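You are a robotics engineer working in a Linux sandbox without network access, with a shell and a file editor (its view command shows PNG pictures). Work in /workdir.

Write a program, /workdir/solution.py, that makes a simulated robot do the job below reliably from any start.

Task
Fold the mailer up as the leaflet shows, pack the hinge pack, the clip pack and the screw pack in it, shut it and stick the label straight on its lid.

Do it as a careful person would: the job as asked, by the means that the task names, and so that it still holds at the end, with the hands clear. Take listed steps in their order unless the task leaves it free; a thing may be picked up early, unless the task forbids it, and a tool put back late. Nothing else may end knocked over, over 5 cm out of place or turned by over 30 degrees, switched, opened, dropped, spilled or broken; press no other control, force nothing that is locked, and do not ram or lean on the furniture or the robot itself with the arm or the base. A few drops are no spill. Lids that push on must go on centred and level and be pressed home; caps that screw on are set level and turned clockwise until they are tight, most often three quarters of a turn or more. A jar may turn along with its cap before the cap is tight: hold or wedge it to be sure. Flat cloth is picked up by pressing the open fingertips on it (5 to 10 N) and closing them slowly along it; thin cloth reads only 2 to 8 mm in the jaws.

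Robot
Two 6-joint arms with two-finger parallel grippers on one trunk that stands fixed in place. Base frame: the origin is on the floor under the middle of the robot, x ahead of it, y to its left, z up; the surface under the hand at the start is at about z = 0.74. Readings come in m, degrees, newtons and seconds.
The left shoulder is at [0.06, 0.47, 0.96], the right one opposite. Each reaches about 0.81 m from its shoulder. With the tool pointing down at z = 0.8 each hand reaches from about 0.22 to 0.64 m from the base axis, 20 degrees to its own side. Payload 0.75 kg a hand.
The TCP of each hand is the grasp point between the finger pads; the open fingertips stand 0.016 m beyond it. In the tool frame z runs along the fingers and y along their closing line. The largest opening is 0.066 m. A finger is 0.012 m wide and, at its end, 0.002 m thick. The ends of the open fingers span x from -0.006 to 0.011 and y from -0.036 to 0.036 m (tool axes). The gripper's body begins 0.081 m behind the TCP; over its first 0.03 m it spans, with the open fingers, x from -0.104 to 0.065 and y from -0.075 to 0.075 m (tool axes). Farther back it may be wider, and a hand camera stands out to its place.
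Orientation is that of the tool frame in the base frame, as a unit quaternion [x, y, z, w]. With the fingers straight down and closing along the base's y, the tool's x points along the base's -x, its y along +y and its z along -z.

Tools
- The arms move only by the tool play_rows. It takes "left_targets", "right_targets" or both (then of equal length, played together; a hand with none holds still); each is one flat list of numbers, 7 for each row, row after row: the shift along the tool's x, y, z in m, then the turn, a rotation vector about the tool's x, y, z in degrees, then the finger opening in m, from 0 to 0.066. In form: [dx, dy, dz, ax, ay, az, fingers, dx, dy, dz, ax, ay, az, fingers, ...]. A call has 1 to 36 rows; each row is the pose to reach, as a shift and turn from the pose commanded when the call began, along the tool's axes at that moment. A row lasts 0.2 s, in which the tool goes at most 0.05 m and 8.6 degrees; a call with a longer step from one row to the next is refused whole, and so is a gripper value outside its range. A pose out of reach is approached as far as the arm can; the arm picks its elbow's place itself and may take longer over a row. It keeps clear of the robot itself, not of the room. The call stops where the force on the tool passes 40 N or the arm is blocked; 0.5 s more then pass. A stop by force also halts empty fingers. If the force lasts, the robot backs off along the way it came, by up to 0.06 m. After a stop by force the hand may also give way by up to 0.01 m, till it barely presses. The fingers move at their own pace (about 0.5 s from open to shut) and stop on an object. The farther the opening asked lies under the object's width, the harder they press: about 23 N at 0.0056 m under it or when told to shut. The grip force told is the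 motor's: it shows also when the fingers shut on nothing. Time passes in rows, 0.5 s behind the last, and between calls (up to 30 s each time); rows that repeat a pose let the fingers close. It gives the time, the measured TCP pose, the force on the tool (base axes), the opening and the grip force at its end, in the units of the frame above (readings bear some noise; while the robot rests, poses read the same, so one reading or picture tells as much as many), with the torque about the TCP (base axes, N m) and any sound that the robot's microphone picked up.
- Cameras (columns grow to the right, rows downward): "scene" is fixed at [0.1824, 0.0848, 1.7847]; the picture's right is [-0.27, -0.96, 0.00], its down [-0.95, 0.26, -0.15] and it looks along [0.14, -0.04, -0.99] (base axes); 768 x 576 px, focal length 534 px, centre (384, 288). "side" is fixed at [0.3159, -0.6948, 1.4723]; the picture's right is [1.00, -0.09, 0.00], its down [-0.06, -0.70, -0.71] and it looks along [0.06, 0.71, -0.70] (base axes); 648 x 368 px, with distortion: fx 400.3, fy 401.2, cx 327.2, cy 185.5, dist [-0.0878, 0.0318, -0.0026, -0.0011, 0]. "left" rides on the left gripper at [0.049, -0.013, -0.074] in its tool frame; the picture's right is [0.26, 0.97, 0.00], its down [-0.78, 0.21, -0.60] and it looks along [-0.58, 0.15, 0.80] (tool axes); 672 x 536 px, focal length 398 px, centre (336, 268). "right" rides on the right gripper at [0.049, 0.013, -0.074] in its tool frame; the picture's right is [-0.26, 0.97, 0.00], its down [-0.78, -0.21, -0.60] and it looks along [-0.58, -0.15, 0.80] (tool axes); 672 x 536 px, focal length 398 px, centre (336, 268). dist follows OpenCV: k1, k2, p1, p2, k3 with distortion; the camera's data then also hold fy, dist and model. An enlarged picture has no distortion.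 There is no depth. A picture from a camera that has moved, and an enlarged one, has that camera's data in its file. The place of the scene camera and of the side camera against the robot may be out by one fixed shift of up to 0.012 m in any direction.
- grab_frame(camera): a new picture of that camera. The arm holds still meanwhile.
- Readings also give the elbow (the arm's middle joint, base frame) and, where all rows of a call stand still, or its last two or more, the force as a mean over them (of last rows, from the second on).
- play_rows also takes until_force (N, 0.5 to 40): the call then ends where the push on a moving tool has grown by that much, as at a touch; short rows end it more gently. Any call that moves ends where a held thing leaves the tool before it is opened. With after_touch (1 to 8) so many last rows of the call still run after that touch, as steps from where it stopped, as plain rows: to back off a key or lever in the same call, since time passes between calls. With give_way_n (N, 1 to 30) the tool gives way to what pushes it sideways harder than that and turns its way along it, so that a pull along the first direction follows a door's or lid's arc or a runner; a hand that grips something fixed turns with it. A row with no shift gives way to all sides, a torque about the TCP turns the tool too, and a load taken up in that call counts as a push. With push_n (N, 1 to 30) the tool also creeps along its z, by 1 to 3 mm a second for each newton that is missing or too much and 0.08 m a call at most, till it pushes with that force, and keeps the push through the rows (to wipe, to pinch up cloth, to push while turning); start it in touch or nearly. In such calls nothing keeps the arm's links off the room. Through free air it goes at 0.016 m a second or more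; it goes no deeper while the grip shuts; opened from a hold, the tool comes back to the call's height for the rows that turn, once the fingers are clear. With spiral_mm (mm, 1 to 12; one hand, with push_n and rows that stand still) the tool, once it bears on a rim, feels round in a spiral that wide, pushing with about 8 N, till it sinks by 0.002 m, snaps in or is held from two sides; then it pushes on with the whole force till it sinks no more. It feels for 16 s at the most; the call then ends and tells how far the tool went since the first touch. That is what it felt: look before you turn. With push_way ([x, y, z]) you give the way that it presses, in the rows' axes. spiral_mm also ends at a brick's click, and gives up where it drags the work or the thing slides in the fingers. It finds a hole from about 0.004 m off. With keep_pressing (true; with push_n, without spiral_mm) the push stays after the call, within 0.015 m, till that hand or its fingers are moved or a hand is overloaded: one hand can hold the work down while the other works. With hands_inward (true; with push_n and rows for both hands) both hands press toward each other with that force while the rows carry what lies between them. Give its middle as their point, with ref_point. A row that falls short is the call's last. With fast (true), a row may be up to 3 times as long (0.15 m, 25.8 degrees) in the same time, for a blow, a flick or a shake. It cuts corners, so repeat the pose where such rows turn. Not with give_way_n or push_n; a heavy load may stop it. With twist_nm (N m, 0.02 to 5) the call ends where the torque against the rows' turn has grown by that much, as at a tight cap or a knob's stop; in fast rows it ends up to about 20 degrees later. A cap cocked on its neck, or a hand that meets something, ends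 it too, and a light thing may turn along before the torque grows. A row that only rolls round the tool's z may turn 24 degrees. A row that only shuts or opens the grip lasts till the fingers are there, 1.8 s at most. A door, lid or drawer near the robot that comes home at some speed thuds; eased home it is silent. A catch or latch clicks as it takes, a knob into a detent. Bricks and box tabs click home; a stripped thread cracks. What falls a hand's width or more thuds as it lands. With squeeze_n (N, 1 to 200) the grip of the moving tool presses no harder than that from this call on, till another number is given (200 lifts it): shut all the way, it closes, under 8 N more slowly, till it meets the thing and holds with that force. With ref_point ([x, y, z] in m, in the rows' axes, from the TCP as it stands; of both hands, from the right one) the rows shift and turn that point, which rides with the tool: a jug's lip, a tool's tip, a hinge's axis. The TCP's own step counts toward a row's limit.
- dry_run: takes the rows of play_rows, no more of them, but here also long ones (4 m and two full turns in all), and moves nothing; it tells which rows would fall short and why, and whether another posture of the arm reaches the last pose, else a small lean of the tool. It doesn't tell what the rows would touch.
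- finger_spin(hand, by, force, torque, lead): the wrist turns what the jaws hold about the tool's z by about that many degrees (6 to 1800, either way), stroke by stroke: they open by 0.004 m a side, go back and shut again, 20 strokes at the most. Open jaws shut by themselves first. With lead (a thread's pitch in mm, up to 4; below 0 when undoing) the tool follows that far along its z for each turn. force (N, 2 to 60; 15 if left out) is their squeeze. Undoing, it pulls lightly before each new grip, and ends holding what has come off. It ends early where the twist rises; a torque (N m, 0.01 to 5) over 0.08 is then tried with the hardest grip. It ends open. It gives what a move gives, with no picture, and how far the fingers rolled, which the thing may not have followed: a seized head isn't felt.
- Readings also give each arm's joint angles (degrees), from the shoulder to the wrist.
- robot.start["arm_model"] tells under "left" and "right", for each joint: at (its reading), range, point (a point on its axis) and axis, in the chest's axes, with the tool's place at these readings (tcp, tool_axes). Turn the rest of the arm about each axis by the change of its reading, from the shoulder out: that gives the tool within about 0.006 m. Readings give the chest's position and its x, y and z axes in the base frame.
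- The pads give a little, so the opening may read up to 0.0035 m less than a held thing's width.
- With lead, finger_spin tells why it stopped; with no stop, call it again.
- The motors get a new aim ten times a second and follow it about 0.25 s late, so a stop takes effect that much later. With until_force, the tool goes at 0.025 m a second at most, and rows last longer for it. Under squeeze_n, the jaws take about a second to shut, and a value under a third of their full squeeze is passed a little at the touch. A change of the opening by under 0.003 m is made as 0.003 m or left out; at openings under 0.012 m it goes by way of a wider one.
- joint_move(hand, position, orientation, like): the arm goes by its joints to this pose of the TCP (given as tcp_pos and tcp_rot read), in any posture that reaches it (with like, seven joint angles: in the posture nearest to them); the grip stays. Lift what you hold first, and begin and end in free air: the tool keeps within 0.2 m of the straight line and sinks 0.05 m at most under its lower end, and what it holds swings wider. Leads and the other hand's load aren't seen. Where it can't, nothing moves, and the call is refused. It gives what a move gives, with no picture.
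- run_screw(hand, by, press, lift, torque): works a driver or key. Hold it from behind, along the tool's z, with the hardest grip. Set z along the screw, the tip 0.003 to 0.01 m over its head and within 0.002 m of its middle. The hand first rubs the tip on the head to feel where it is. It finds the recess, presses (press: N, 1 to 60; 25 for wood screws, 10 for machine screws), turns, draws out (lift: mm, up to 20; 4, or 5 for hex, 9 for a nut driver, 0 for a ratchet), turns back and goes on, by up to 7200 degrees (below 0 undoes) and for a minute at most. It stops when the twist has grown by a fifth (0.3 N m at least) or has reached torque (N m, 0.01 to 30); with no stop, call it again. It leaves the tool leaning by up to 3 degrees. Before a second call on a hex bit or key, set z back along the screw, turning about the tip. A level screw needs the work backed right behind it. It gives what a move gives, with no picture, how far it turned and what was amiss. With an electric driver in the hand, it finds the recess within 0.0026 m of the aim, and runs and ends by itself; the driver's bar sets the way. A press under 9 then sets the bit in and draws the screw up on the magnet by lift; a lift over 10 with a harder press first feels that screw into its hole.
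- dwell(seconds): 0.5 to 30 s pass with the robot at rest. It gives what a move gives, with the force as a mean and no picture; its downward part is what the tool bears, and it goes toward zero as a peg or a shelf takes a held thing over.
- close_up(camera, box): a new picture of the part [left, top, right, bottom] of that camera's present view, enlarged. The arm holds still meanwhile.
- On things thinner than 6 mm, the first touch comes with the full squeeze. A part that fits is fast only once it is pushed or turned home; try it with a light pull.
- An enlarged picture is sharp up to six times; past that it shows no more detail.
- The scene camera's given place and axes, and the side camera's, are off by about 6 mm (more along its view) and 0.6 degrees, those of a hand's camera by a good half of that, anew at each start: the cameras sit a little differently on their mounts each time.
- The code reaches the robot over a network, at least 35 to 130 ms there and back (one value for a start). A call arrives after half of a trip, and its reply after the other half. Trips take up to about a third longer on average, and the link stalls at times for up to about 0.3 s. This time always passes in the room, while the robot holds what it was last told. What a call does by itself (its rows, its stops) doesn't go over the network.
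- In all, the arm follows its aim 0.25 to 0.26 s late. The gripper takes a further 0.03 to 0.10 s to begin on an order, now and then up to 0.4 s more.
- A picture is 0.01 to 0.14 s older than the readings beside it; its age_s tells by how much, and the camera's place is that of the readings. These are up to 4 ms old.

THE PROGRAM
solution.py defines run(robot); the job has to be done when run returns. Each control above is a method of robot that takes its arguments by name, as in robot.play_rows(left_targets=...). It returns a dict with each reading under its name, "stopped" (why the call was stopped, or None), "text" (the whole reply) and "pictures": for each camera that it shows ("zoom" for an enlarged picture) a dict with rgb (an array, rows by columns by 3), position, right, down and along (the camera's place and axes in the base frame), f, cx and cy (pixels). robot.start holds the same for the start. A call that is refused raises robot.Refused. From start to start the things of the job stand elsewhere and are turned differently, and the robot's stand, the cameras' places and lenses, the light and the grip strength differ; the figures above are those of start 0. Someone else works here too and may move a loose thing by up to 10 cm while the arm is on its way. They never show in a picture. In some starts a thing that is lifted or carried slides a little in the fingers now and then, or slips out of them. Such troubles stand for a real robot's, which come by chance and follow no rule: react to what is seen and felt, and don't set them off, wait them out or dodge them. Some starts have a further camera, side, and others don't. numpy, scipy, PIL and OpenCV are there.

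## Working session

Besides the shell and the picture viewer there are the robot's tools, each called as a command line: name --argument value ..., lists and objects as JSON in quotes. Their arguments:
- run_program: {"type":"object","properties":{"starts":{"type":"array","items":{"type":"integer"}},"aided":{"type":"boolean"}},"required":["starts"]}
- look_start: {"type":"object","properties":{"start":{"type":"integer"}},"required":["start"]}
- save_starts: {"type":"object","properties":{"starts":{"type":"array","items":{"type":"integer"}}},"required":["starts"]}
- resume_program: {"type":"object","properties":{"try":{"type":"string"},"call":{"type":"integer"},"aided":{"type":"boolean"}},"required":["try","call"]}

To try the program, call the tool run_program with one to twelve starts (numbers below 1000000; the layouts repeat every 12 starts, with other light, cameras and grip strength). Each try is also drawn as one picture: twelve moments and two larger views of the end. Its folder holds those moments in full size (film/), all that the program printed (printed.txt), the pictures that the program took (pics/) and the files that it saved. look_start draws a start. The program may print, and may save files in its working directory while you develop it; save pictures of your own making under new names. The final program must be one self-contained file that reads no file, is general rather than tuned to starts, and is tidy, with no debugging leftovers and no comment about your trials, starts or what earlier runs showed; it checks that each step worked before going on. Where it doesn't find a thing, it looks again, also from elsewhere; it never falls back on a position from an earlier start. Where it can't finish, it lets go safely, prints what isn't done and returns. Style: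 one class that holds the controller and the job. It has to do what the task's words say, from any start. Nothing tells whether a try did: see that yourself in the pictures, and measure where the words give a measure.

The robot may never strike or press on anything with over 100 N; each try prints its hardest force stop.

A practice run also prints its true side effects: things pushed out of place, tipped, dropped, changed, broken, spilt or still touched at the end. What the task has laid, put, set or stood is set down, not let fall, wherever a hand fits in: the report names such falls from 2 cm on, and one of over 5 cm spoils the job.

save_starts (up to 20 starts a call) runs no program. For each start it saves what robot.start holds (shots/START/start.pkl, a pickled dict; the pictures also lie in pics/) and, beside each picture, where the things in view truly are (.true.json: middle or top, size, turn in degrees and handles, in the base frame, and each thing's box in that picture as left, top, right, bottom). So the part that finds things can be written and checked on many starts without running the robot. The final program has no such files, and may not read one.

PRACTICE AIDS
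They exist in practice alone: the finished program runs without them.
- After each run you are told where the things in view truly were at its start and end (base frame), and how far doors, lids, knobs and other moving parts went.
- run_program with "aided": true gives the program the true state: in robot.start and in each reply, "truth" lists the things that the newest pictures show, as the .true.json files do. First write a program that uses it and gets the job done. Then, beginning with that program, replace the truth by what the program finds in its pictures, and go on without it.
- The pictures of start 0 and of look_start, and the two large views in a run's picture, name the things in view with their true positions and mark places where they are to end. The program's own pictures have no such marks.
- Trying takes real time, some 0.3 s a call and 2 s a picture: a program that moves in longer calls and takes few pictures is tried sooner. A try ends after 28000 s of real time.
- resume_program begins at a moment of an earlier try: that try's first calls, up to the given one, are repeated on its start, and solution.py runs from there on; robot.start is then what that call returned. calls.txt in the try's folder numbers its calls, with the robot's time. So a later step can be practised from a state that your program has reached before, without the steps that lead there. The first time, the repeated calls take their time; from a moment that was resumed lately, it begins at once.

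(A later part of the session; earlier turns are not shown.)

```bash
cd /workdir; cat src/e_fold.py src/f_pack.py
```

```text
    # ------------------------------------------------------------------ ways of folding
    def give(self, h, way):
        """How many mm the fingertips yield to each newton along that way."""
        axes, points, tip, _ = chain(h, self.goal[h])
        levers = np.cross(axes, tip - points) @ turn("z", self.yaw) @ way
        return (levers ** 2 / STIFFNESS).sum() / 1000

    def swing(self, h, stops, within=1.5, most=5):
        """Follows stops along a flap's arc, then pushes on along it till the fingertips are at the last one."""
        self.go(h, *stops, step=10)
        way, push, more = unit(stops[-1][0] - stops[-2][0]), self.push[h], 0
        for _ in range(5):
            short = -self.lag(h) @ way
            if abs(short) < within or more >= most:
                break
            more = min(most, more + 0.8 * short / self.give(h, way))
            print('  more', round(short, 1), round(more, 1))
            self.go(h, (None, None, None, push + more * way), (None,))

    def stroke(self, h, panel, keys, angle, push=1):
        """The stop of a stroke at that angle of the panel's crease."""
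        keys = A(keys, float)
        x, y, z, azimuth, pitch, roll, opening, force = (np.interp(angle, keys[:, 0], column) for column in keys.T[1:])
        point, tool = posed(h, (x, y, z), azimuth, pitch, roll)
        axes, shift, _ = panels({**self.folds, panel: angle})[panel]
        across = tool[:, 1] * np.sign(tool[2, 1])
        return axes @ point + shift + opening / 2 * across, tool, opening, push * force * axes[:, 2]

    def fold(self, h, panel, keys, start, end, step=5):
        """Takes a panel from its rest to that angle, holds it while the crease sets and lets it spring back."""
        self.swing(h, [self.stroke(h, panel, keys, a, np.clip((a - start) / 30, 0, 1))
                       for a in np.linspace(start, end, 2 + int((end - start) / step))])
        self.call("dwell", seconds=9)
        self.show('held', h); self.ang()
        rest = SET * end
        self.go(h, *[self.stroke(h, panel, keys, a, max(0, a - rest) / (end - rest))
                     for a in np.arange(end, rest - 15, -8)], step=15)
        self.folds[panel] = rest
        if panel in ("front", "back") and end > 140:        # the flat ears were bent back on the side walls
            self.folds.update({(panel + " ear", side): -20.0 for side in (-1, 1)})

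    def push_over(self, h, panel, keys, end, lead, step=5):
        """Folds a panel with shut fingers that come up behind it from `lead` away."""
        start = self.folds[panel] - 4
        place, tool, _, push = self.stroke(h, panel, keys, start)
        place = place - lead * unit(push)
        self.fly(**{h: (place - 70 * tool[:, 2], tool, 0)})
        self.go(h, (place,), step=20)
        self.settle(h, within=2.5)
        self.fold(h, panel, keys, start, end, step)
        self.back_off(h, 70)

    def crank(self, h, edge, tool, radius, angle, force, lift, aside=0):
        """Lifts a flat flap by its edge: the lower pad is pushed against it and takes it along on its arc."""
        across = tool[:, 1] * np.sign(tool[2, 1])
        edge, inward = edge + 33 * across, unit(across * [1, 1, 0])
        self.fly(**{h: (edge - 9 * inward + 30 * UP, tool, 66)})
        for force in force * A([1, 1.1, 1.2]):
            self.go(h, (edge - 9 * inward + 6 * UP,), step=13)
            self.settle(h, within=1.2)
            self.go(h, (edge - 8 * inward,), (None, None, None, -4 * UP), step=3)
            foot = edge + self.lag(h)[2] * UP
            self.go(h, *[(foot - 8 * (1 - u) * inward, None, None, 3 * u * inward - 1.5 * UP) for u in (0.25, 0.5, 0.75, 1)])
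            self.go(h, (None, None, None, 3 * inward - 5 * UP), (None,))
            self.go(h, (None, None, None, force * (inward + aside) - 4 * UP), (None, None, None, force * (inward + aside)))
            met, top, stops = self.lag(h) @ inward, np.radians(angle), []
            if met > 9:
                raise Trouble("the finger missed a flap's edge")
            for a in np.r_[1.5 / radius, np.linspace(3 / radius, top, int(radius * top / 2.5))]:
                radial, along = np.cos(a) * inward - np.sin(a) * UP, np.cos(a) * UP + np.sin(a) * inward
                stops.append((foot + (max(met, 0) + radius) * inward - radius * radial, None, None,
                              force * min(1, 1.75 - 1.5 * a) * (radial + aside) + lift * min(4 * a, 1) * along))
            self.go(h, *stops)
            slipped = self.lag(h) @ radial > 8
            print('crank', force, (foot - edge)[2].round(1), round(met, 1), self.lag(h), slipped)
            self.go(h, (None, None, None, 0 * UP), (self.aim(h)[0] * UP + (edge - 9 * inward) * [1, 1, 0],), step=15)
            if not slipped:
                return
        raise Trouble("a flap keeps slipping off the finger")

    def back_off(self, h, length=60):
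        """Draws a hand back along its fingers."""
        place, tool = self.aim(h)
        self.go(h, (None, None, None, 0 * UP), (place - length * tool[:, 2],))

    # ------------------------------------------------------------------ the walls
    def lift_back(self, attempt):
        """Gets a finger under the left wing and turns lid and back wall up like a page."""
        self.press(22, right=(A([70, 180, 3.0]), pointing(170, 60)))
        self.crank("left", *posed("left", (132.7, 180, 0), 180, 82, 90), 45, 32, 4.5 + attempt, 1.3)
        self.release("right")
        self.press(22, right=(A([25, -22, 6.0]), pointing(90, 55), 66))
        place, tool = self.stroke("left", "back", PAGE, 0)[:2]
        self.go("left", (place + [-30, 0, -2], tool), step=15)
        self.settle("left")
        self.go("left", (place + [-26, 0, -8.5],), (place + [-3, 0, -8.5], None, None, [0.6, 0, 0]), step=4)
        self.fold("left", "back", PAGE, 0, 88)
        self.folds["wing", -1] = 13
        self.back_off("left")
        self.release("right")

    def crease_back(self, angle):
        """Pushes the raised lid over from behind, so that the back wall is left standing."""
        self.press(22, right=(A([202, -10, 6.0]), pointing(180, 84, 180), 66))
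        if self.folds["back"] < 66:
            self.push_over("left", "back", BACK, 128, 7)
        self.push_over("left", "back", BACK_LOW, angle, 8)
        self.release("right")

    def raise_front(self, angle, attempt=0):
        """Lifts the front wall by its edge if it lies flat, and pushes it over so that it is left standing."""
        self.press(22, right=(A([71, 22, 3.0]), pointing(174, 45, 93)))
        if self.folds["front"] < 15:
            self.crank("left", *posed("left", (-57, -109, 0), 90, 79, 90), 55, 45, 6.5, 2.4, A([0.1, 0, 0]))
            self.folds["front"] = 22
            self.ang('cranked')
        start = max(24, self.folds["front"] - 7)
        place, tool = self.stroke("left", "front", FRONT, start)[:2]
        self.fly(left=(place + [0, -13, 45], tool, 66))
        self.go("left", (place + [0, -13, 0],), step=15)
        self.settle("left")
        self.go("left", (place,), step=5)
        self.fold("left", "front", FRONT, start, angle)
        self.go("left", (self.aim("left")[0] + [0, -5, 50],))
        self.release("right", up=15)

    def fold_ear(self, h, name, angle):
        """Pushes an ear in, low down where its wall gives least."""
        self.push_over(h, (name, SIDE[h]), EARS[name], angle, 10 if self.folds[name, SIDE[h]] > 10 else 24, 8)

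    def nudge(self, h, wall):
        """Pushes a wall upright again; folding an ear leans it outward."""
        stops = [self.stroke(h, wall, NUDGE[wall], angle, 0.5) for angle in range(62, 101, 4)]
        place, tool = stops[0][:2]
        self.fly(**{h: (place - 60 * tool[:, 2], tool, 0)})
        self.go(h, *stops, (None,), (None,), step=15)
        self.show('nudged', h); self.ang()
        self.go(h, *[(*stop[:3], 0 * UP) for stop in stops[-3::-2]], step=15)
        self.back_off(h)

    def side_stops(self, h, keys, finger):
        """The stops of a stroke across a side's creases; finger is 1 for the lower one and -1 for the upper."""
        stops = []
        for x, z, pitch, opening, push_x, push_z in keys:
            place, tool = posed(h, (x, -17, z), 180, pitch, -90)
            tool = turn("x", 5) @ tool
            stops.append((place + finger * opening / 2 * tool[:, 1] * np.sign(-SIDE[h] * tool[0, 1]), tool, opening,
                          A([SIDE[h] * push_x, 0, push_z])))
        return stops

    def hold_end(self, h):
        """Holds the mailer down at the hand's own end."""
        standing = self.folds["inner", SIDE[h]] > 45
        place, tool = posed(h, (94.5, -14, 58.5) if standing else (80, -14, 3), 180, 78, -90)
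        self.press(18, **{h: (place, turn("x", 6) @ tool)})

    def raise_side(self, h, attempt=0):
        self.crank(h, *posed(h, (212.7, -8, 0), 180, 82, -90), 59, 45, 4 + attempt, 1.1)
        self.snap('cranked')
        stops = self.side_stops(h, RAISE, 1)
        self.go(h, *stops[:2], step=15)
        self.settle(h, within=1.5)
        self.go(h, *stops[2:], step=8)
        self.call("dwell", seconds=5)
        self.snap('raised')
        self.go(h, *[(*stop[:3], 0 * UP) for stop in stops[:-4:-1]], (stops[-5][0] + 35 * UP,), step=15)

    def roll_side(self, h):
        """Turns the inner wall over and down, and pinches it to the outer wall till its tabs are over the slots."""
        stops = self.side_stops(h, ROLL, -1)
        self.fly(**{h: stops[0][:3]})
        self.go(h, *stops[1:8], step=7)
        self.ang()
        self.go(h, *stops[8:], step=4)
        self.ang()
        for stop in self.side_stops(h, PINCH, -1):
            self.go(h, stop, (None,), squeeze_n=20)
        self.ang()
        self.go(h, (None, None, 0), (None,), squeeze_n=5)
        self.go(h, (None, None, 0, -16 * UP), (None,), (None,))
        self.ang()
        self.go(h, (None, None, 30, 0 * UP), (None,), (self.aim(h)[0] + 70 * UP,))
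        self.folds.update({(name, SIDE[h]): 90.0 for name in ("front ear", "back ear", "outer", "top", "inner")})

    def lock_side(self, h):
        """Presses on a rolled wall so that its tabs click into the floor."""
        place, tool = posed(h, (93, -14, 60), 180, 80, -90)
        self.go(h, (place + 12 * UP, turn("x", 5) @ tool, 0), step=15)
        self.settle(h)
        self.go(h, (place,), (place - 2 * UP, None, None, -16 * UP), (None,), step=4)
        self.ang()
        self.release(h, up=60)


    # ------------------------------------------------------------------ the packs
    def find_pack(self, view, name):
        """Where a view shows a pack: its foot in the base frame, its yaw and its size as it lies; or None."""
        channel, least, (length, width, height), _ = PACKS[name]
        own = view.soft[..., channel]
        mask = (own - np.delete(view.soft, channel, 2).max(2)) / (own + 20) > least
        mask = cv2.morphologyEx(mask.astype(np.uint8), cv2.MORPH_CLOSE, np.ones((7, 7), np.uint8))
        ways, found = A([turn("z", angle)[:2, 0] for angle in range(0, 360, 10)]).T, []
        for blob in cv2.findContours(mask, cv2.RETR_EXTERNAL, cv2.CHAIN_APPROX_SIMPLE)[0]:
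            pixels = cv2.convexHull(blob)[:, 0] + 0.5
            outline = view.point(pixels, self.table + height)
            middle, area = outline.mean(0), cv2.contourArea(outline[:, :2].astype(np.float32))
            if not (0.25 < area / (length * width) < 3 and 170 < middle[0] < 760 and abs(middle[1]) < 640):
                continue
            scale = norm(middle - view.place) / view.f
            for size, yaw in product(A([(length, width, height), (length, height, width)]), (0, 60, 120)):
                def misfit(x):
                    corners = (CUBE * size) @ turn("z", x[2]).T + [x[0], x[1], self.table]
                    return scale * ((view.pixel(corners) @ ways).max(0) - (pixels @ ways).max(0) - 0.5)
                fit = least_squares(misfit, [*middle[:2], yaw], loss="cauchy", f_scale=1.5, max_nfev=30)
                found.append((fit.cost + 25 * (size[2] > height), A([*fit.x[:2], self.table]), fit.x[2], size))
        self.cost = min(found, key=lambda f: f[0])[0] if found else None
        return min(found, key=lambda f: f[0])[1:] if found else None

    def grasp_for(self, h, foot, yaw):
        """Fingertip place and tool axes with which a hand takes a pack by its long sides."""
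        place, points = self.local(foot) + 6 * UP, self.obstacles(h)
        place[2] += 3 * (abs(place[:2]) < [90, 54]).all()

        def ease(tool):
            joints = [self.solve(h, place + up * UP, tool) for up in (0, 60)]
            if any(q is None for q in joints):
                return -1
            return min(15, clearance(points, place, tool, 60), *(min(q[2] - 20, q[4] - 10, 175 - abs(q[5])) for q in joints))

        tool = max((pointing(yaw - self.yaw + flip, pitch, 180) for pitch in (72, 81, 60, 90) for flip in (0, 180)), key=ease)
        if ease(tool) < 0:
            raise Trouble("a pack is out of reach")
        return place, tool

    def holding(self, h, width):
        if abs(self.opening(h) + 1.5 - width) > 5:
            raise Trouble("the pack is not in the fingers")

    def take_pack(self, h, name, foot, yaw):
        """Checks a pack's place from close by, grips it gently and lifts it; gives its size as it lies."""
        for _ in range(3):
            place, tool = self.grasp_for(h, foot, yaw)
            self.fly(**{h: (place + 62 * UP + 12 * tool[:, 0], tool, 66)})
            self.call("dwell", seconds=0.5)
            seen = self.find_pack(self.hand_view(h), name)
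            if seen is None:
                raise Trouble(f"the {name} is not where it was")
            steady = norm(seen[0] - foot) < 14 and abs(wrap(seen[1] - yaw, 180)) < 20
            print('seen', name, seen, self.cost, seen[0] - foot)
            foot, yaw, size = seen
            if steady:
                break
        else:
            raise Trouble(f"the {name} keeps moving")
        place, tool = self.grasp_for(h, foot, yaw)
        self.fly(**{h: (place + (size[2] + 15) * UP, tool, size[1] + 20)})
        self.settle(h, within=1.5)
        self.go(h, (place + (size[2] - 17) * UP,), step=10)
        if self.lag(h)[2] > 4:
            raise Trouble(f"a finger came down on the {name}")
        self.go(h, (None, None, 0), (None,), (None,), squeeze_n=12)
        self.holding(h, size[1])
        self.go(h, (place + (size[2] + 25) * UP,), step=12)
        self.holding(h, size[1])
        return size

    def put_pack(self, h, name, size):
        """Carries a pack round the lid's wing and sets it down in its place, the hand leaning off the side wall."""
        x, y = PACKS[name][3]
        place, tool = A([x, y, size[2] - 8 + abs(x) / 12]), turn("y", -x / 4) @ pointing(90, 72, 180)
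        above = place + 70 * UP + [0, -14, 0]
        if abs(self.aim(h)[0][0]) > 130:
            self.fly(**{h: (above + [200 * SIDE[h] - x, -25, 0], tool)})
            self.holding(h, size[1])
        self.go(h, (self.aim(h)[0] * [1, 1, 0] + above * UP,), (above, tool), step=25)
        self.holding(h, size[1])
        self.go(h, (place + 24 * UP,), step=15)
        self.settle(h, within=1.2)
        self.go(h, (place,), (None, None, None, -3 * UP), step=6)
        self.holding(h, size[1])
        self.ang('down')
        self.go(h, (None, None, size[1] + 6, 0 * UP), (None,))
        self.go(h, (place - 25 * tool[:, 2],), (above + 15 * UP,), step=12)
```

```bash
cd /workdir; cat src/c_cal.py src/dev.py; cat runs/074_start4/log.txt | cut -c1-220; tail -30 runs/074_start4/calls.txt | cut -c1-200
```

```text
    # ------------------------------------------------------------------ cameras and calibration
    def scene_view(self, middle=None, width=None):
        """A picture of the scene camera; with a middle (base frame), enlarged to that width there."""
        if middle is None:
            view = View(self.call("grab_frame", camera="scene")["pictures"]["scene"])
        else:
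            size = A(self.scene.rgb.shape[1::-1])
            half = size / 2 * min(1, width * self.scene.f / norm(middle - self.scene.place) / size[0])
            at = np.clip(self.scene.pixel(middle), half, size - half)
            box = [int(v) for v in (*(at - half), *(at + half))]
            view = View(self.call("close_up", camera="scene", box=box)["pictures"]["zoom"])
        view.told = view.place, view.axes
        view.place, view.axes = view.place + self.scene_fix[:3], rotation(self.scene_fix[3:]) @ view.axes
        return view

    def hand_view(self, h):
        view = View(self.call("grab_frame", camera=h)["pictures"][h])
        place, tool = self.reading(h)
        view.hand, view.joints = h, self.joints(h)
        view.seat = (view.place - place) @ tool, tool.T @ view.axes
        return self.seat(view)

    def seat(self, view, own=False):
        """Puts a hand camera where it truly is, in the base frame or in that of its own fingertips."""
        place, tool = (np.zeros(3), np.eye(3)) if own else self.true_pose(view.hand, view.joints)
        mount = self.mount[view.hand]
        view.place, view.axes = place + tool @ (view.seat[0] + mount[:3]), tool @ rotation(mount[3:]) @ view.seat[1]
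        return view

    def plan_view(self, view, height, pitch=3.0):
        """The picture as a map of a level plane; gives it with the base coordinates of its pixels."""
        grid = np.stack([*np.meshgrid(np.arange(100, 800, pitch), np.arange(-600, 650, pitch), indexing="ij")], -1)
        at = view.pixel(np.dstack([grid, np.full(grid.shape[:2], height)])).astype(np.float32) - 0.5
        return cv2.remap(view.soft, at[..., 0], at[..., 1], cv2.INTER_LINEAR), grid

    @staticmethod
    def cardness(rgb):
        """From 0 to 1: how much a colour looks like brown card."""
        r, g, b = np.moveaxis(rgb, -1, 0)
        warmth, hue = (r - b) / (r + b + 10), (g - b) / (np.maximum(r - b, 0) + 3)
        return np.clip((warmth - 0.07) / 0.08, 0, 1) * (warmth < 0.62) * (hue > 0.25) * (hue < 1.0)

    def seek_blank(self):
        """Finds the flat blank anywhere on the table; gives its frame as (x, y, yaw)."""
        colours, grid = self.plan_view(self.scene_view(), self.table + 3, 4.0)
        card = cv2.copyMakeBorder(self.cardness(colours).astype(np.float32) - 0.5, *[72] * 4, cv2.BORDER_CONSTANT, value=-0.5)
        best = (-1,)
        for yaw in range(0, 360, 3):
            shape = np.zeros((145, 145), np.uint8)
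            corners = (OUTLINE @ turn("z", yaw)[:2, :2].T / 4 + 72)[:, ::-1]
            cv2.fillPoly(shape, [np.round(corners * 16).astype(np.int32)], 1, shift=4)
            pattern = 2.0 * shape - cv2.dilate(shape, np.ones((9, 9), np.uint8))
            _, score, _, (j, i) = cv2.minMaxLoc(cv2.matchTemplate(card, pattern.astype(np.float32), cv2.TM_CCORR))
            best = max(best, (2 * score / abs(pattern).sum(), *grid[i, j], yaw))
        if best[0] < 0.55:
            raise Trouble("the blank is not to be seen")
        return A(best[1:])

    def blank_marks(self, view, frame, table, reach, hidden=None):
        """Edge points of the flat blank as a picture shows them: which, at what pixel, normal and weight."""
        axes = turn("z", frame[2])
        points, outward = EDGE @ axes.T + [frame[0], frame[1], table], EDGE_OUT @ axes.T
        brown = view.soft[..., 0] - view.soft[..., 2]
        at, normal, fall = view.edges(brown, points, np.cross([0, 0, 1], outward), outward, reach, hidden)
        good = (fall > 0.25 * np.percentile(brown, 85)) & ((points - view.place) @ view.axes[:, 2] > 20)
        good &= ~EDGE_SLOT | (reach <= 8)
        facing = ((view.place - points) * outward).sum(1) / norm(view.place - points) > 0.15
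        return good, at[good], normal[good], np.where(facing, 0.3, 1.0)[good]

    @staticmethod
    def blank_misfit(view, frame, table, marks):
        good, at, normal, weight = marks
        points = EDGE[good] @ turn("z", frame[2]).T + [frame[0], frame[1], table]
        return weight * ((view.pixel(points) - at) * normal).sum(1)

    def find_blank(self):
        """Sets the mailer's frame from the scene camera's view of the flat blank; gives that view."""
        frame = self.seek_blank()
        view = self.scene_view(A([*frame[:2], self.table]) + turn("z", frame[2]) @ [0, 50, 0], 660)
        for reach in (16, 8, 4, 3):
            marks = self.blank_marks(view, frame, self.table, reach)
            frame = least_squares(lambda x: self.blank_misfit(view, x, self.table, marks), frame,
                                  loss="cauchy", f_scale=reach / 6).x
        self.origin, self.yaw = A([*frame[:2], self.table]), wrap(frame[2])
        return view

    @staticmethod
    def finger_points(opening, back):
        """Corners of both fingers so far behind their ends: [finger, inner or outer, -x or +x side]."""
        half, thick, slope_in, slope_out, slope_low, slope_high = FINGER
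        back = A(back, float)[:, None, None, None]
        x = A([-half, half]) + back * A([-slope_low, slope_high])
        y = A([-1, 1])[:, None, None] * (opening / 2 + A([[0], [thick]]) + back * A([[slope_in], [slope_out]]))
        return np.stack(np.broadcast_arrays(x, y, -back), -1)

    def finger_edges(self, opening):
        """Points, directions and outward ways of the fingers' outline as their own camera sees it."""
        c = self.finger_points(opening, np.r_[0, np.linspace(3, 28, 12)])
        points, along, outward = [], [], []
        for k in (0, 1):
            for line, out in ((c[1:, k, 1, 1], c[1:, k, 1, 1] - c[1:, k, 0, 0]),
                              (c[1:, k, 0, 0], c[1:, k, 0, 0] - c[1:, k, 1, 1]),
                              (np.linspace(*c[0, k, 0], 12)[2:-2], A([[0, 1 - 2 * k, 1.0]] * 8))):
                points += [line]
                along += [np.gradient(line, axis=0)]
                outward += [0.1 * out]
        return map(np.vstack, (points, along, outward))

    def finger_mask(self, view, margin):
        """The part of a hand camera's picture that its open fingers hide."""
        mask = np.zeros(view.rgb.shape[:2], np.uint8)
        self.seat(view, own=True)
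        corners = self.finger_points(66, [0, 55])
        for k in (0, 1):
            hull = cv2.convexHull(view.pixel(corners[:, k].reshape(-1, 3)).clip(-9999, 9999).astype(np.int32))
            cv2.fillConvexPoly(mask, hull, 1)
        self.seat(view)
        return cv2.dilate(mask, np.ones((2 * margin + 1,) * 2, np.uint8))

    def finger_marks(self, views, reach):
        view = self.seat(views[0], own=True)
        dark = -np.mean([v.soft[..., 0] for v in views], 0)
        at, normal, fall = view.edges(dark, *self.finger_edges(66), reach)
        return at, normal * (fall > 8)[:, None]

    def finger_misfit(self, view, marks):
        points = next(self.finger_edges(66))
        return ((self.seat(view, own=True).pixel(points) - marks[0]) * marks[1]).sum(1)

    def survey(self):
        """Pictures of the blank by both hand cameras."""
        views = []
        for h in HANDS:
            for pose in SURVEY:
                place, tool = posed(h, pose[3:], *pose[:3])
                self.fly(**{h: (self.local([*HOME, TABLE] + turn("z", -90) @ place), turn("z", -90 - self.yaw) @ tool, 66)})
                self.call("dwell", seconds=0.5)
                views.append(self.hand_view(h))
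            self.park(h)
        return views

    def fit_mount(self, views):
        """Fits a hand camera's place to the outline of its fingers; gives their edge marks."""
        h = views[0].hand

        def misfit(mount):
            self.mount[h] = mount
            return np.r_[self.finger_misfit(views[0], marks), mount / ARM_SPREAD[15:]]

        for reach in (30, 15, 6, 3):
            marks = self.finger_marks(views, reach)
            self.mount[h] = least_squares(misfit, self.mount[h], loss="cauchy", f_scale=max(1, reach / 6)).x
        return self.finger_marks(views, 3)

    def calibrate(self, views):
        """Fits the errors of the arms, the camera mounts and the blank's frame to the hand cameras' pictures."""
        own = {h: [v for v in views if v.hand == h] for h in HANDS}
        fingers = {h: self.fit_mount(own[h]) for h in HANDS}
        hidden = {h: self.finger_mask(own[h][0], 7) for h in HANDS}
        spread = np.r_[12, 12, 1, 1.5, ARM_SPREAD, ARM_SPREAD]
        prior = np.r_[self.origin[:2], self.yaw, TABLE, np.zeros(42)]
        x = np.concatenate([prior[:4]] + [part[h] for h in HANDS for part in (self.zero, self.shift, self.wrist, self.mount)])

        def adopt(x):
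            for h, errors in zip(HANDS, x[4:].reshape(2, -1)):
                self.zero[h], self.shift[h], self.wrist[h], self.mount[h] = np.split(errors, [6, 9, 15])

        def misfits(x):
            adopt(x)
            return ([3 * self.finger_misfit(own[h][0], fingers[h]) for h in HANDS]
                    + [self.blank_misfit(self.seat(v), x[:3], x[3], m) for v, m in zip(views, marks)])

        for reach in (60, 40, 24, 14, 8, 5, 4):
            adopt(x)
            marks = [self.blank_marks(self.seat(v), x[:3], x[3], reach, hidden[v.hand]) for v in views]
            scale, leeway = max(reach / 5, 1), spread * (1 if reach < 20 else np.r_[[1] * 4, [*[1] * 6, *[0.2] * 9, *[1] * 6] * 2])
            for _ in range(4):
                error = np.concatenate(misfits(x))
                slope = A([(np.concatenate(misfits(x + 0.01 * e)) - error) / 0.01 for e in np.eye(len(x))]).T
                weight = 1 / (1 + (error / scale) ** 2) / (4 * scale) ** 2
                x = x - np.linalg.solve(slope.T * weight @ slope + np.diag(leeway ** -2.0),
                                        slope.T @ (weight * error) + (x - prior) / leeway ** 2)
        self.fit_error = [abs(e) for e in misfits(x)[2:]]
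        self.table, self.origin, self.yaw = x[3], x[[0, 1, 3]], wrap(x[2])
        return all(sum((e < 2).sum() for e, v in zip(self.fit_error, views) if v.hand == h) > 400 for h in HANDS)

    def fix_scene(self, view):
        """Shifts and turns the scene camera so that it sees the blank where the hands do."""
        frame, (place, axes), x = [*self.origin[:2], self.yaw], view.told, self.scene_fix

        def misfit(x):
            view.place, view.axes = place + x[:3], rotation(x[3:]) @ axes
            return np.r_[self.blank_misfit(view, frame, self.table, marks), 4 * x / [8, 8, 9, 0.5, 0.5, 0.5]]

        for reach in (45, 20, 8, 4, 3):
            marks = self.blank_marks(view, frame, self.table, reach)
            x = least_squares(misfit, x, loss="soft_l1", f_scale=max(1, reach / 6)).x
            misfit(x)
        self.scene_fix = x


import pickle, os, time, traceback
np.set_printoptions(precision=2, suppress=True, linewidth=200)
def print(*a):
    with open('log.txt', 'a') as f: f.write(' '.join(map(str, a)) + '\n')
def _enc(o):
    if isinstance(o,View): return {'__view__':{k:v for k,v in vars(o).items() if k!='soft'}}
    if isinstance(o,dict): return {k:_enc(v) for k,v in o.items()}
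    if isinstance(o,(list,tuple)): return type(o)(_enc(v) for v in o)
    return o
def _dec(o):
    if isinstance(o,dict):
        if '__view__' in o:
            v=View.__new__(View); v.__dict__.update(o['__view__']); v.soft=cv2.GaussianBlur(v.rgb.astype(np.float32),(0,0),0.7); return v
        return {k:_dec(v) for k,v in o.items()}
    if isinstance(o,(list,tuple)): return type(o)(_dec(v) for v in o)
    return o
def dump(o,p): pickle.dump(_enc(o),open(p,'wb'))
def undump(p): return _dec(pickle.load(open(p,'rb')))
AB={'left':'L','right':'R','front':'f','back':'b','outer':'o','inner':'i','wall':'w','top':'t','ear':'e'}
class Dev(Job):
    def __init__(s, robot, load=None):
        s.T={}; s.n=0; s.k=0; s.t0=time.time()
        if load:
            s.folds={}; s.room=ROOM; s.__dict__.update(undump(load)); s.folds={**dict.fromkeys(list(PANELS)[1:],0.),**s.folds}; s.robot=robot; s.k=0; s.trace=0; s.t0=time.time()
        else:
            super().__init__(robot); s.cams=dict(robot.start['pictures'])
            for t in robot.start.get('truth') or []: s.T[t['name']]=dict(t,t=0)
    def call(s,name,**a):
        r=super().call(name,**a); s.n+=1
        for t in r.get('truth') or []: s.T[t['name']]=dict(t,t=s.now['t'])
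        if r.get('stopped'): print('STOP',s.n,r['stopped'])
        for l in r.get('text','').split('\n'):
            if name not in ('grab_frame','close_up') and l.strip() and not l.startswith(('t:','left_','right_','left joints','right joints','chest','truth','stops so far','stopped in')): print('TEXT',s.n,s.now['t'],l[:200])
        return r
    def play(s,plans,*a,**k):
        for h,p in plans.items():
            Q=A([r[0] for r in p])
            if abs(Q[:,4]).min()<18 and not k.get('fast'): print('near singular',s.n,h,Q[abs(Q[:,4]).argmin()].round())
        try: super().play(plans,*a,**k)
        finally:
            if getattr(s,'trace',0) and not k.get('fast'):
                print(f"   {s.n} t={s.now['t']:.1f} "+' | '.join(f"{h[0]} p={s.pose(h)[0].round(1)} e={s.lag(h).round(1)} F={s.push[h].round(1)} op={s.opening(h):.0f}" for h in HANDS if h in plans or norm(s.push[h])>0))
    def check(s,name):
        d={k:v for k,v in s.__dict__.items() if k!='robot'}; dump(d,f'ck_{name}.pkl'); print(f'== checkpoint {name} call {s.n} t={s.now["t"]}')
    def show(s,tag,*hs):
        for h in hs:
            p,R=s.pose(h); a,Ra=s.aim(h)
            print(f"{tag} t={s.now['t']} {h[0]} p={np.round(p,1)} err={np.round(p-a,1)} rot={np.round(rotvec(R@Ra.T),1)} op={s.opening(h):.1f}")
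    def snap(s,name,cams=('scene',),at=(0,30,30),size=420):
        s.k+=1
        for c in cams:
            if c in HANDS: p=s.call('grab_frame',camera=c)['pictures'][c]
            else:
                C=View(s.cams[c]); P=s.world(at); u,v=C.pixel(P); hh,ww=C.rgb.shape[:2]
                w=min(size*C.f/norm(P-C.place)/2,ww/2,hh/2*4/3); h=w*.75; u=np.clip(u,w,ww-w); v=np.clip(v,h,hh-h)
                p=s.call('close_up',camera=c,box=[int(u-w),int(v-h),int(u+w),int(v+h)])['pictures']['zoom']
            cv2.imwrite(f's{s.k:02d}_{name}_{c}.png'.replace(' ','_'),p['rgb'][:,:,::-1])
        s.state(name)
    def state(s,tag=''):
        o=[]
        for n,t in sorted(s.T.items()):
            if 'now' in t and t['t']>=s.now['t']-.01 and abs(t['now'])>.5: o.append(''.join(AB.get(w,w) for w in n.split()[1:])+f"={t['now']:.0f}")
        m=s.T.get('mailer')
        if m: print('  ##',tag,'box',np.round(s.local(A(m['centre'])*1000)),round(wrap(m['yaw']-s.yaw)),'tilt',m['tilt'],'' if m['t']>=s.now['t']-.01 else '(old)',' '.join(o))
def run(robot):
    try: main(robot)
    except Exception: print(traceback.format_exc())
def lower(place,tool,g):
    y=tool[:,1]*np.sign(tool[2,1]); return A(place,float)+y*(g/2+2)
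def _ang(s,tag=''):
    s.call('grab_frame',camera='scene'); s.state(tag)
Dev.ang=_ang
def _angle(s,name):
    s.call('grab_frame',camera='scene'); t=s.T.get('mailer '+name)
    return round(t['now'],1) if t and t['t']>=s.now['t']-.01 else None
Dev.angle=_angle
NAMES={'front':'front wall','back':'back wall','lid':'lid','tuck':'tuck flap'}
for m_,n_ in ((-1,'left'),(1,'right')):
    for k_,t_ in (('front ear','front ear'),('back ear','back ear'),('wing','lid wing'),('outer','outer wall'),('top','wall top'),('inner','inner wall')): NAMES[k_,m_]=n_+' '+t_
def _true(s): return {k:s.T['mailer '+n]['now'] for k,n in NAMES.items() if 'mailer '+n in s.T and s.T['mailer '+n]['t']>=s.now['t']-.01}
Dev.true=_true
def _keep(s,name,view,doubt=()):
    s.k+=1; cv2.imwrite(f's{s.k:02d}_{name}.png',view.rgb[:,:,::-1])
    dump(dict(doubt=doubt,view=view,T=s.T,true=s.true(),origin=s.origin,yaw=s.yaw,folds=dict(s.folds),table=s.table),f'g{s.k:02d}_{name}.pkl')
Dev.keep=_keep
def load(robot,name='cal',run='024'):
    import glob
    F=[(abs(undump(f)['now']['t']-robot.start['t']),f) for f in glob.glob(f'/workdir/runs/{run}_start*/ck_{name}.pkl')]
    print('load',min(F)); return Dev(robot,load=min(F)[1])
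def _look(j,*doubt):
    j.park(*HANDS); v=j.scene_view(j.world([0,40,30]),600); j.call("grab_frame",camera="scene"); name='_'.join(map(nm,doubt))[:30] or 'look'; j.keep(name,v,doubt)
    q=j.fit(v,doubt); j.state(name); T=j.true()
    print('     fit',round(q,3),j.origin[:2].round(1),round(j.yaw,1),' '.join(f"{nm(k)}={a:.0f}"+(f"({T[k]:.0f})" if k in T else '') for k,a in j.folds.items() if abs(a)>2 or abs(T.get(k,0))>2))
    return v
Dev.look=_look
def nm(k): return k if isinstance(k,str) else k[0].replace(' ear','E')+'LR'[k[1]>0]
load (0.10000000000002274, '/workdir/runs/070_start4/ck_wingR.pkl')
   613 t=933.2 l p=[  9.8  30.4 148.4] e=[ 2.7 -2.3 -0.1] F=[0. 0. 0.] op=66 | r p=[ 94.  -25.   56.4] e=[ 2.  -1.  -2.6] F=[ -1.5   0.  -20. ] op=0
   614 t=935.0 l p=[  7.2  -1.7 145.6] e=[ 0.2 -0.4 -1.2] F=[ 0.  -1.3 -0.4] op=66 | r p=[ 94.  -25.2  56. ] e=[ 2.  -1.2 -3. ] F=[ -1.5   1.  -20. ] op=0
  ##  box [-5.  1.  3.] 1 tilt 1  bw=91 fw=90 Llidwing=86 Lwt=81 lid=14 Riw=89 Rlidwing=89 Row=90 Rwt=91 tuckflap=66
   616 t=936.6 l p=[  5.8 -33.1 129.9] e=[-1.2  2.7  0.4] F=[ 0.  -1.  -1.2] op=66 | r p=[ 93.7 -25.4  55.7] e=[ 1.7 -1.4 -3.3] F=[ -1.5   0.8 -20. ] op=0
  ##  box [-5.  1.  2.] 1 tilt 0  bw=91 fw=90 Llidwing=86 Low=90 Lwt=81 lid=36 Riw=86 Rlidwing=89 Row=89 Rwt=93 tuckflap=66
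   618 t=938.1 l p=[  6.1 -53.6 106.7] e=[-1.2  2.5  1.6] F=[ 0.  -0.7 -2. ] op=66 | r p=[ 93.7 -25.5  55.5] e=[ 1.7 -1.5 -3.5] F=[ -1.5   0.6 -20. ] op=0
  ##  box [-5.  0.  1.] 2 tilt 0  bw=91 fw=90 Llidwing=88 Low=90 Lwt=81 lid=56 Riw=86 Row=90 Rwt=94 tuckflap=66
   620 t=939.7 l p=[  6.8 -65.3  76.5] e=[-1.2  2.1  3.1] F=[ 0.  -0.3 -3. ] op=66 | r p=[ 93.5 -25.5  55.5] e=[ 1.5 -1.5 -3.5] F=[ -1.5   0.2 -20. ] op=0
  ##  box [-5.  0.  1.] 2 tilt 0  bw=91 fw=90 Llidwing=88 Low=90 Lwt=81 lid=77 Row=90 Rwt=95 tuckflap=66
  ##  box [-5.  0.  1.] 2 tilt 0  bw=91 fw=90 Llidwing=88 Low=90 Lwt=81 lid=78 Row=90 Rwt=95 tuckflap=66
   624 t=950.6 l p=[  6.5 -20.6 126. ] e=[-0.3 -1.5 -1.6] F=[0. 0. 0.] op=66 | r p=[ 93.7 -25.6  55.5] e=[ 1.7 -1.6 -3.5] F=[ -1.5   0.  -20. ] op=0
  ## rest box [-5.  0.  1.] 2 tilt 0  bw=91 fw=90 Llidwing=88 Low=90 Lwt=81 lid=47 Row=90 Rwt=95 tuckflap=66
== checkpoint tipped call 625 t=950.6
STOP 626 stopped in row 15 (left hand): the held thing left the tool; the commanded pose is now the measured one
   at stop 14 15 [(array([ 11. , -33.3,  70.2]), array([ 10.6, -27.1,  75.1])), (array([ 93.7, -25.6,  56. ]), array([ 92., -24.,  59.]))]
   627 t=955.7 l p=[ 11.  -32.9  70. ] e=[ 0.4 -5.8 -5.1] F=[ 0.   0.5 -4. ] op=43 | r p=[ 93.6 -25.3  55.7] e=[ 1.6 -1.3 -3.3] F=[ -1.5  -0.4 -20. ] op=0
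   627 t=955.7 l p=[ 11.  -32.9  70. ] e=[ 0.4 -5.8 -5.1] F=[ 0.   0.5 -4. ] op=43 | r p=[ 93.6 -25.3  55.7] e=[ 1.6 -1.3 -3.3] F=[ -1.5  -0.4 -20. ] op=0
  ## in box [-5.  0.  1.] 2 tilt 0  bw=90 fw=90 Llidwing=88 Low=90 Lwt=81 lid=72 Riw=85 Row=90 Rwt=95 tuckflap=101
   629 t=957.1 l p=[  8.8 -35.1  71.6] e=[-0.  -2.2  2.8] F=[ 0.  0. -7.] op=39 | r p=[ 93.7 -25.3  55.7] e=[ 1.7 -1.3 -3.3] F=[ -1.5   0.  -20. ] op=0
  ## in2 box [-5.  0.  1.] 2 tilt 0  bw=90 fw=90 Llidwing=88 Low=90 Lwt=81 lid=76 Rfe=90 Riw=85 Row=90 Rwt=95 tuckflap=100
   631 t=959.0 l p=[  4.7 -45.2  51.7] e=[-4.3 -1.5 -2.4] F=[  0.   0. -14.] op=58 | r p=[ 93.8 -25.3  55.7] e=[ 1.8 -1.3 -3.3] F=[ -1.5   0.  -20. ] op=0
  ##  box [-5.  0.  1.] 2 tilt 0  bw=91 fw=89 Llidwing=89 Low=90 Lwt=81 lid=91 Rfe=90 Riw=85 Row=90 Rwt=95 tuckflap=88
  ## shut box [-5.  0.  1.] 2 tilt 0  bw=91 fw=89 Llidwing=89 Low=90 Lwt=81 lid=91 Rfe=90 Riw=85 Rlidwing=89 Row=90 Rwt=95 tuckflap=88
   635 t=969.8 l p=[ 12.3 -41.6 114.1] e=[ 3.4  2.  10. ] F=[0. 0. 0.] op=58 | r p=[ 93.9 -25.4  55.7] e=[ 1.9 -1.4 -3.3] F=[ -1.5   0.  -20. ] op=0
  ## let go box [-5.  0.  1.] 2 tilt 0  bw=91 fw=89 Llidwing=89 Lwt=81 lid=91 Rfe=90 Riw=85 Rlidwing=89 Row=90 Rwt=95 tuckflap=88
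dict_keys(['stopped', 'text', 'left hand would fall short', 'truth', 'pictures']) left hand would fall short: row 1 (row 1: joint 2 at its end (1 is at the shoulder); short by 0.237 m and 0.0 degrees; no clear posture re
  ## look box [62. 12.  1.] 17 tilt 0  fw=89 Low=90 Lwt=81 lid=91 Rfe=90 Riw=98 Rlidwing=89 Row=90 Rwt=81 tuckflap=88
     fit 0.634 [350.5  23.8] -86.0 front=91(89) back=95 lid=90(91) tuck=88(88) frontEL=89 frontER=90(90) backEL=89 backER=90 wingL=96 wingR=96(89) outerL=90(90) outerR=90(90) topL=90(81) topR=90(81) innerL=90 innerR=90(9
  ## end box [62. 12.  1.] 17 tilt 0  fw=89 Lbe=90 Low=90 Lwt=81 lid=91 Rfe=90 Riw=98 Rlidwing=89 Row=90 Rwt=81 tuckflap=88
== checkpoint shut call 643 t=977.9
615 935.0 s grab_frame
616 936.6 s play_rows
617 936.7 s grab_frame
618 938.1 s play_rows
619 938.1 s grab_frame
620 939.7 s play_rows
621 939.8 s grab_frame
622 948.3 s dwell
623 948.4 s grab_frame
624 950.6 s play_rows
625 950.6 s grab_frame
626 954.9 s play_rows
627 955.7 s play_rows
628 955.7 s grab_frame
629 957.1 s play_rows
630 957.1 s grab_frame
631 959.0 s play_rows
632 959.0 s grab_frame
633 967.6 s dwell
634 967.6 s close_up
635 969.8 s play_rows
636 969.9 s grab_frame
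637 969.9 s dry_run
638 972.3 s play_rows
639 976.4 s play_rows
640 977.1 s joint_move
641 977.9 s joint_move
642 978.0 s close_up
643 978.1 s grab_frame
644 978.6 s close_up
```

```bash
cd /workdir; ls runs/074_start4 runs/074_start4/film runs/074_start4/pics | head -80; ls runs/074_start4/*.png; cat runs/074_start4/printed.txt | tail -30
```

```text
runs/074_start4:
calls.txt
ck_shut.pkl
ck_tipped.pkl
film
film.png
g04_look.pkl
log.txt
pics
printed.txt
s01_in_left.png
s02_in2_left.png
s03_shut_scene.png
s04_look.png
s05_end_side.png
solution.py

runs/074_start4/film:
00_920s.png
01_920s.png
02_935s.png
03_937s.png
04_938s.png
05_940s.png
06_948s.png
07_951s.png
08_959s.png
09_970s.png
10_978s.png
11_979s.png

runs/074_start4/pics:
675_scene.json
675_scene.png
686_scene.json
686_scene.png
688_scene.json
688_scene.png
690_scene.json
690_scene.png
692_scene.json
692_scene.png
694_scene.json
694_scene.png
696_scene.json
696_scene.png
699_left.json
699_left.png
701_left.json
701_left.png
703_scene.json
703_scene.png
705_zoom.json
705_zoom.png
707_scene.json
707_scene.png
713_zoom.json
713_zoom.png
714_scene.json
714_scene.png
715_zoom.json
715_zoom.png
runs/074_start4/film.png
runs/074_start4/s01_in_left.png
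runs/074_start4/s02_in2_left.png
runs/074_start4/s03_shut_scene.png
runs/074_start4/s04_look.png
runs/074_start4/s05_end_side.png
```

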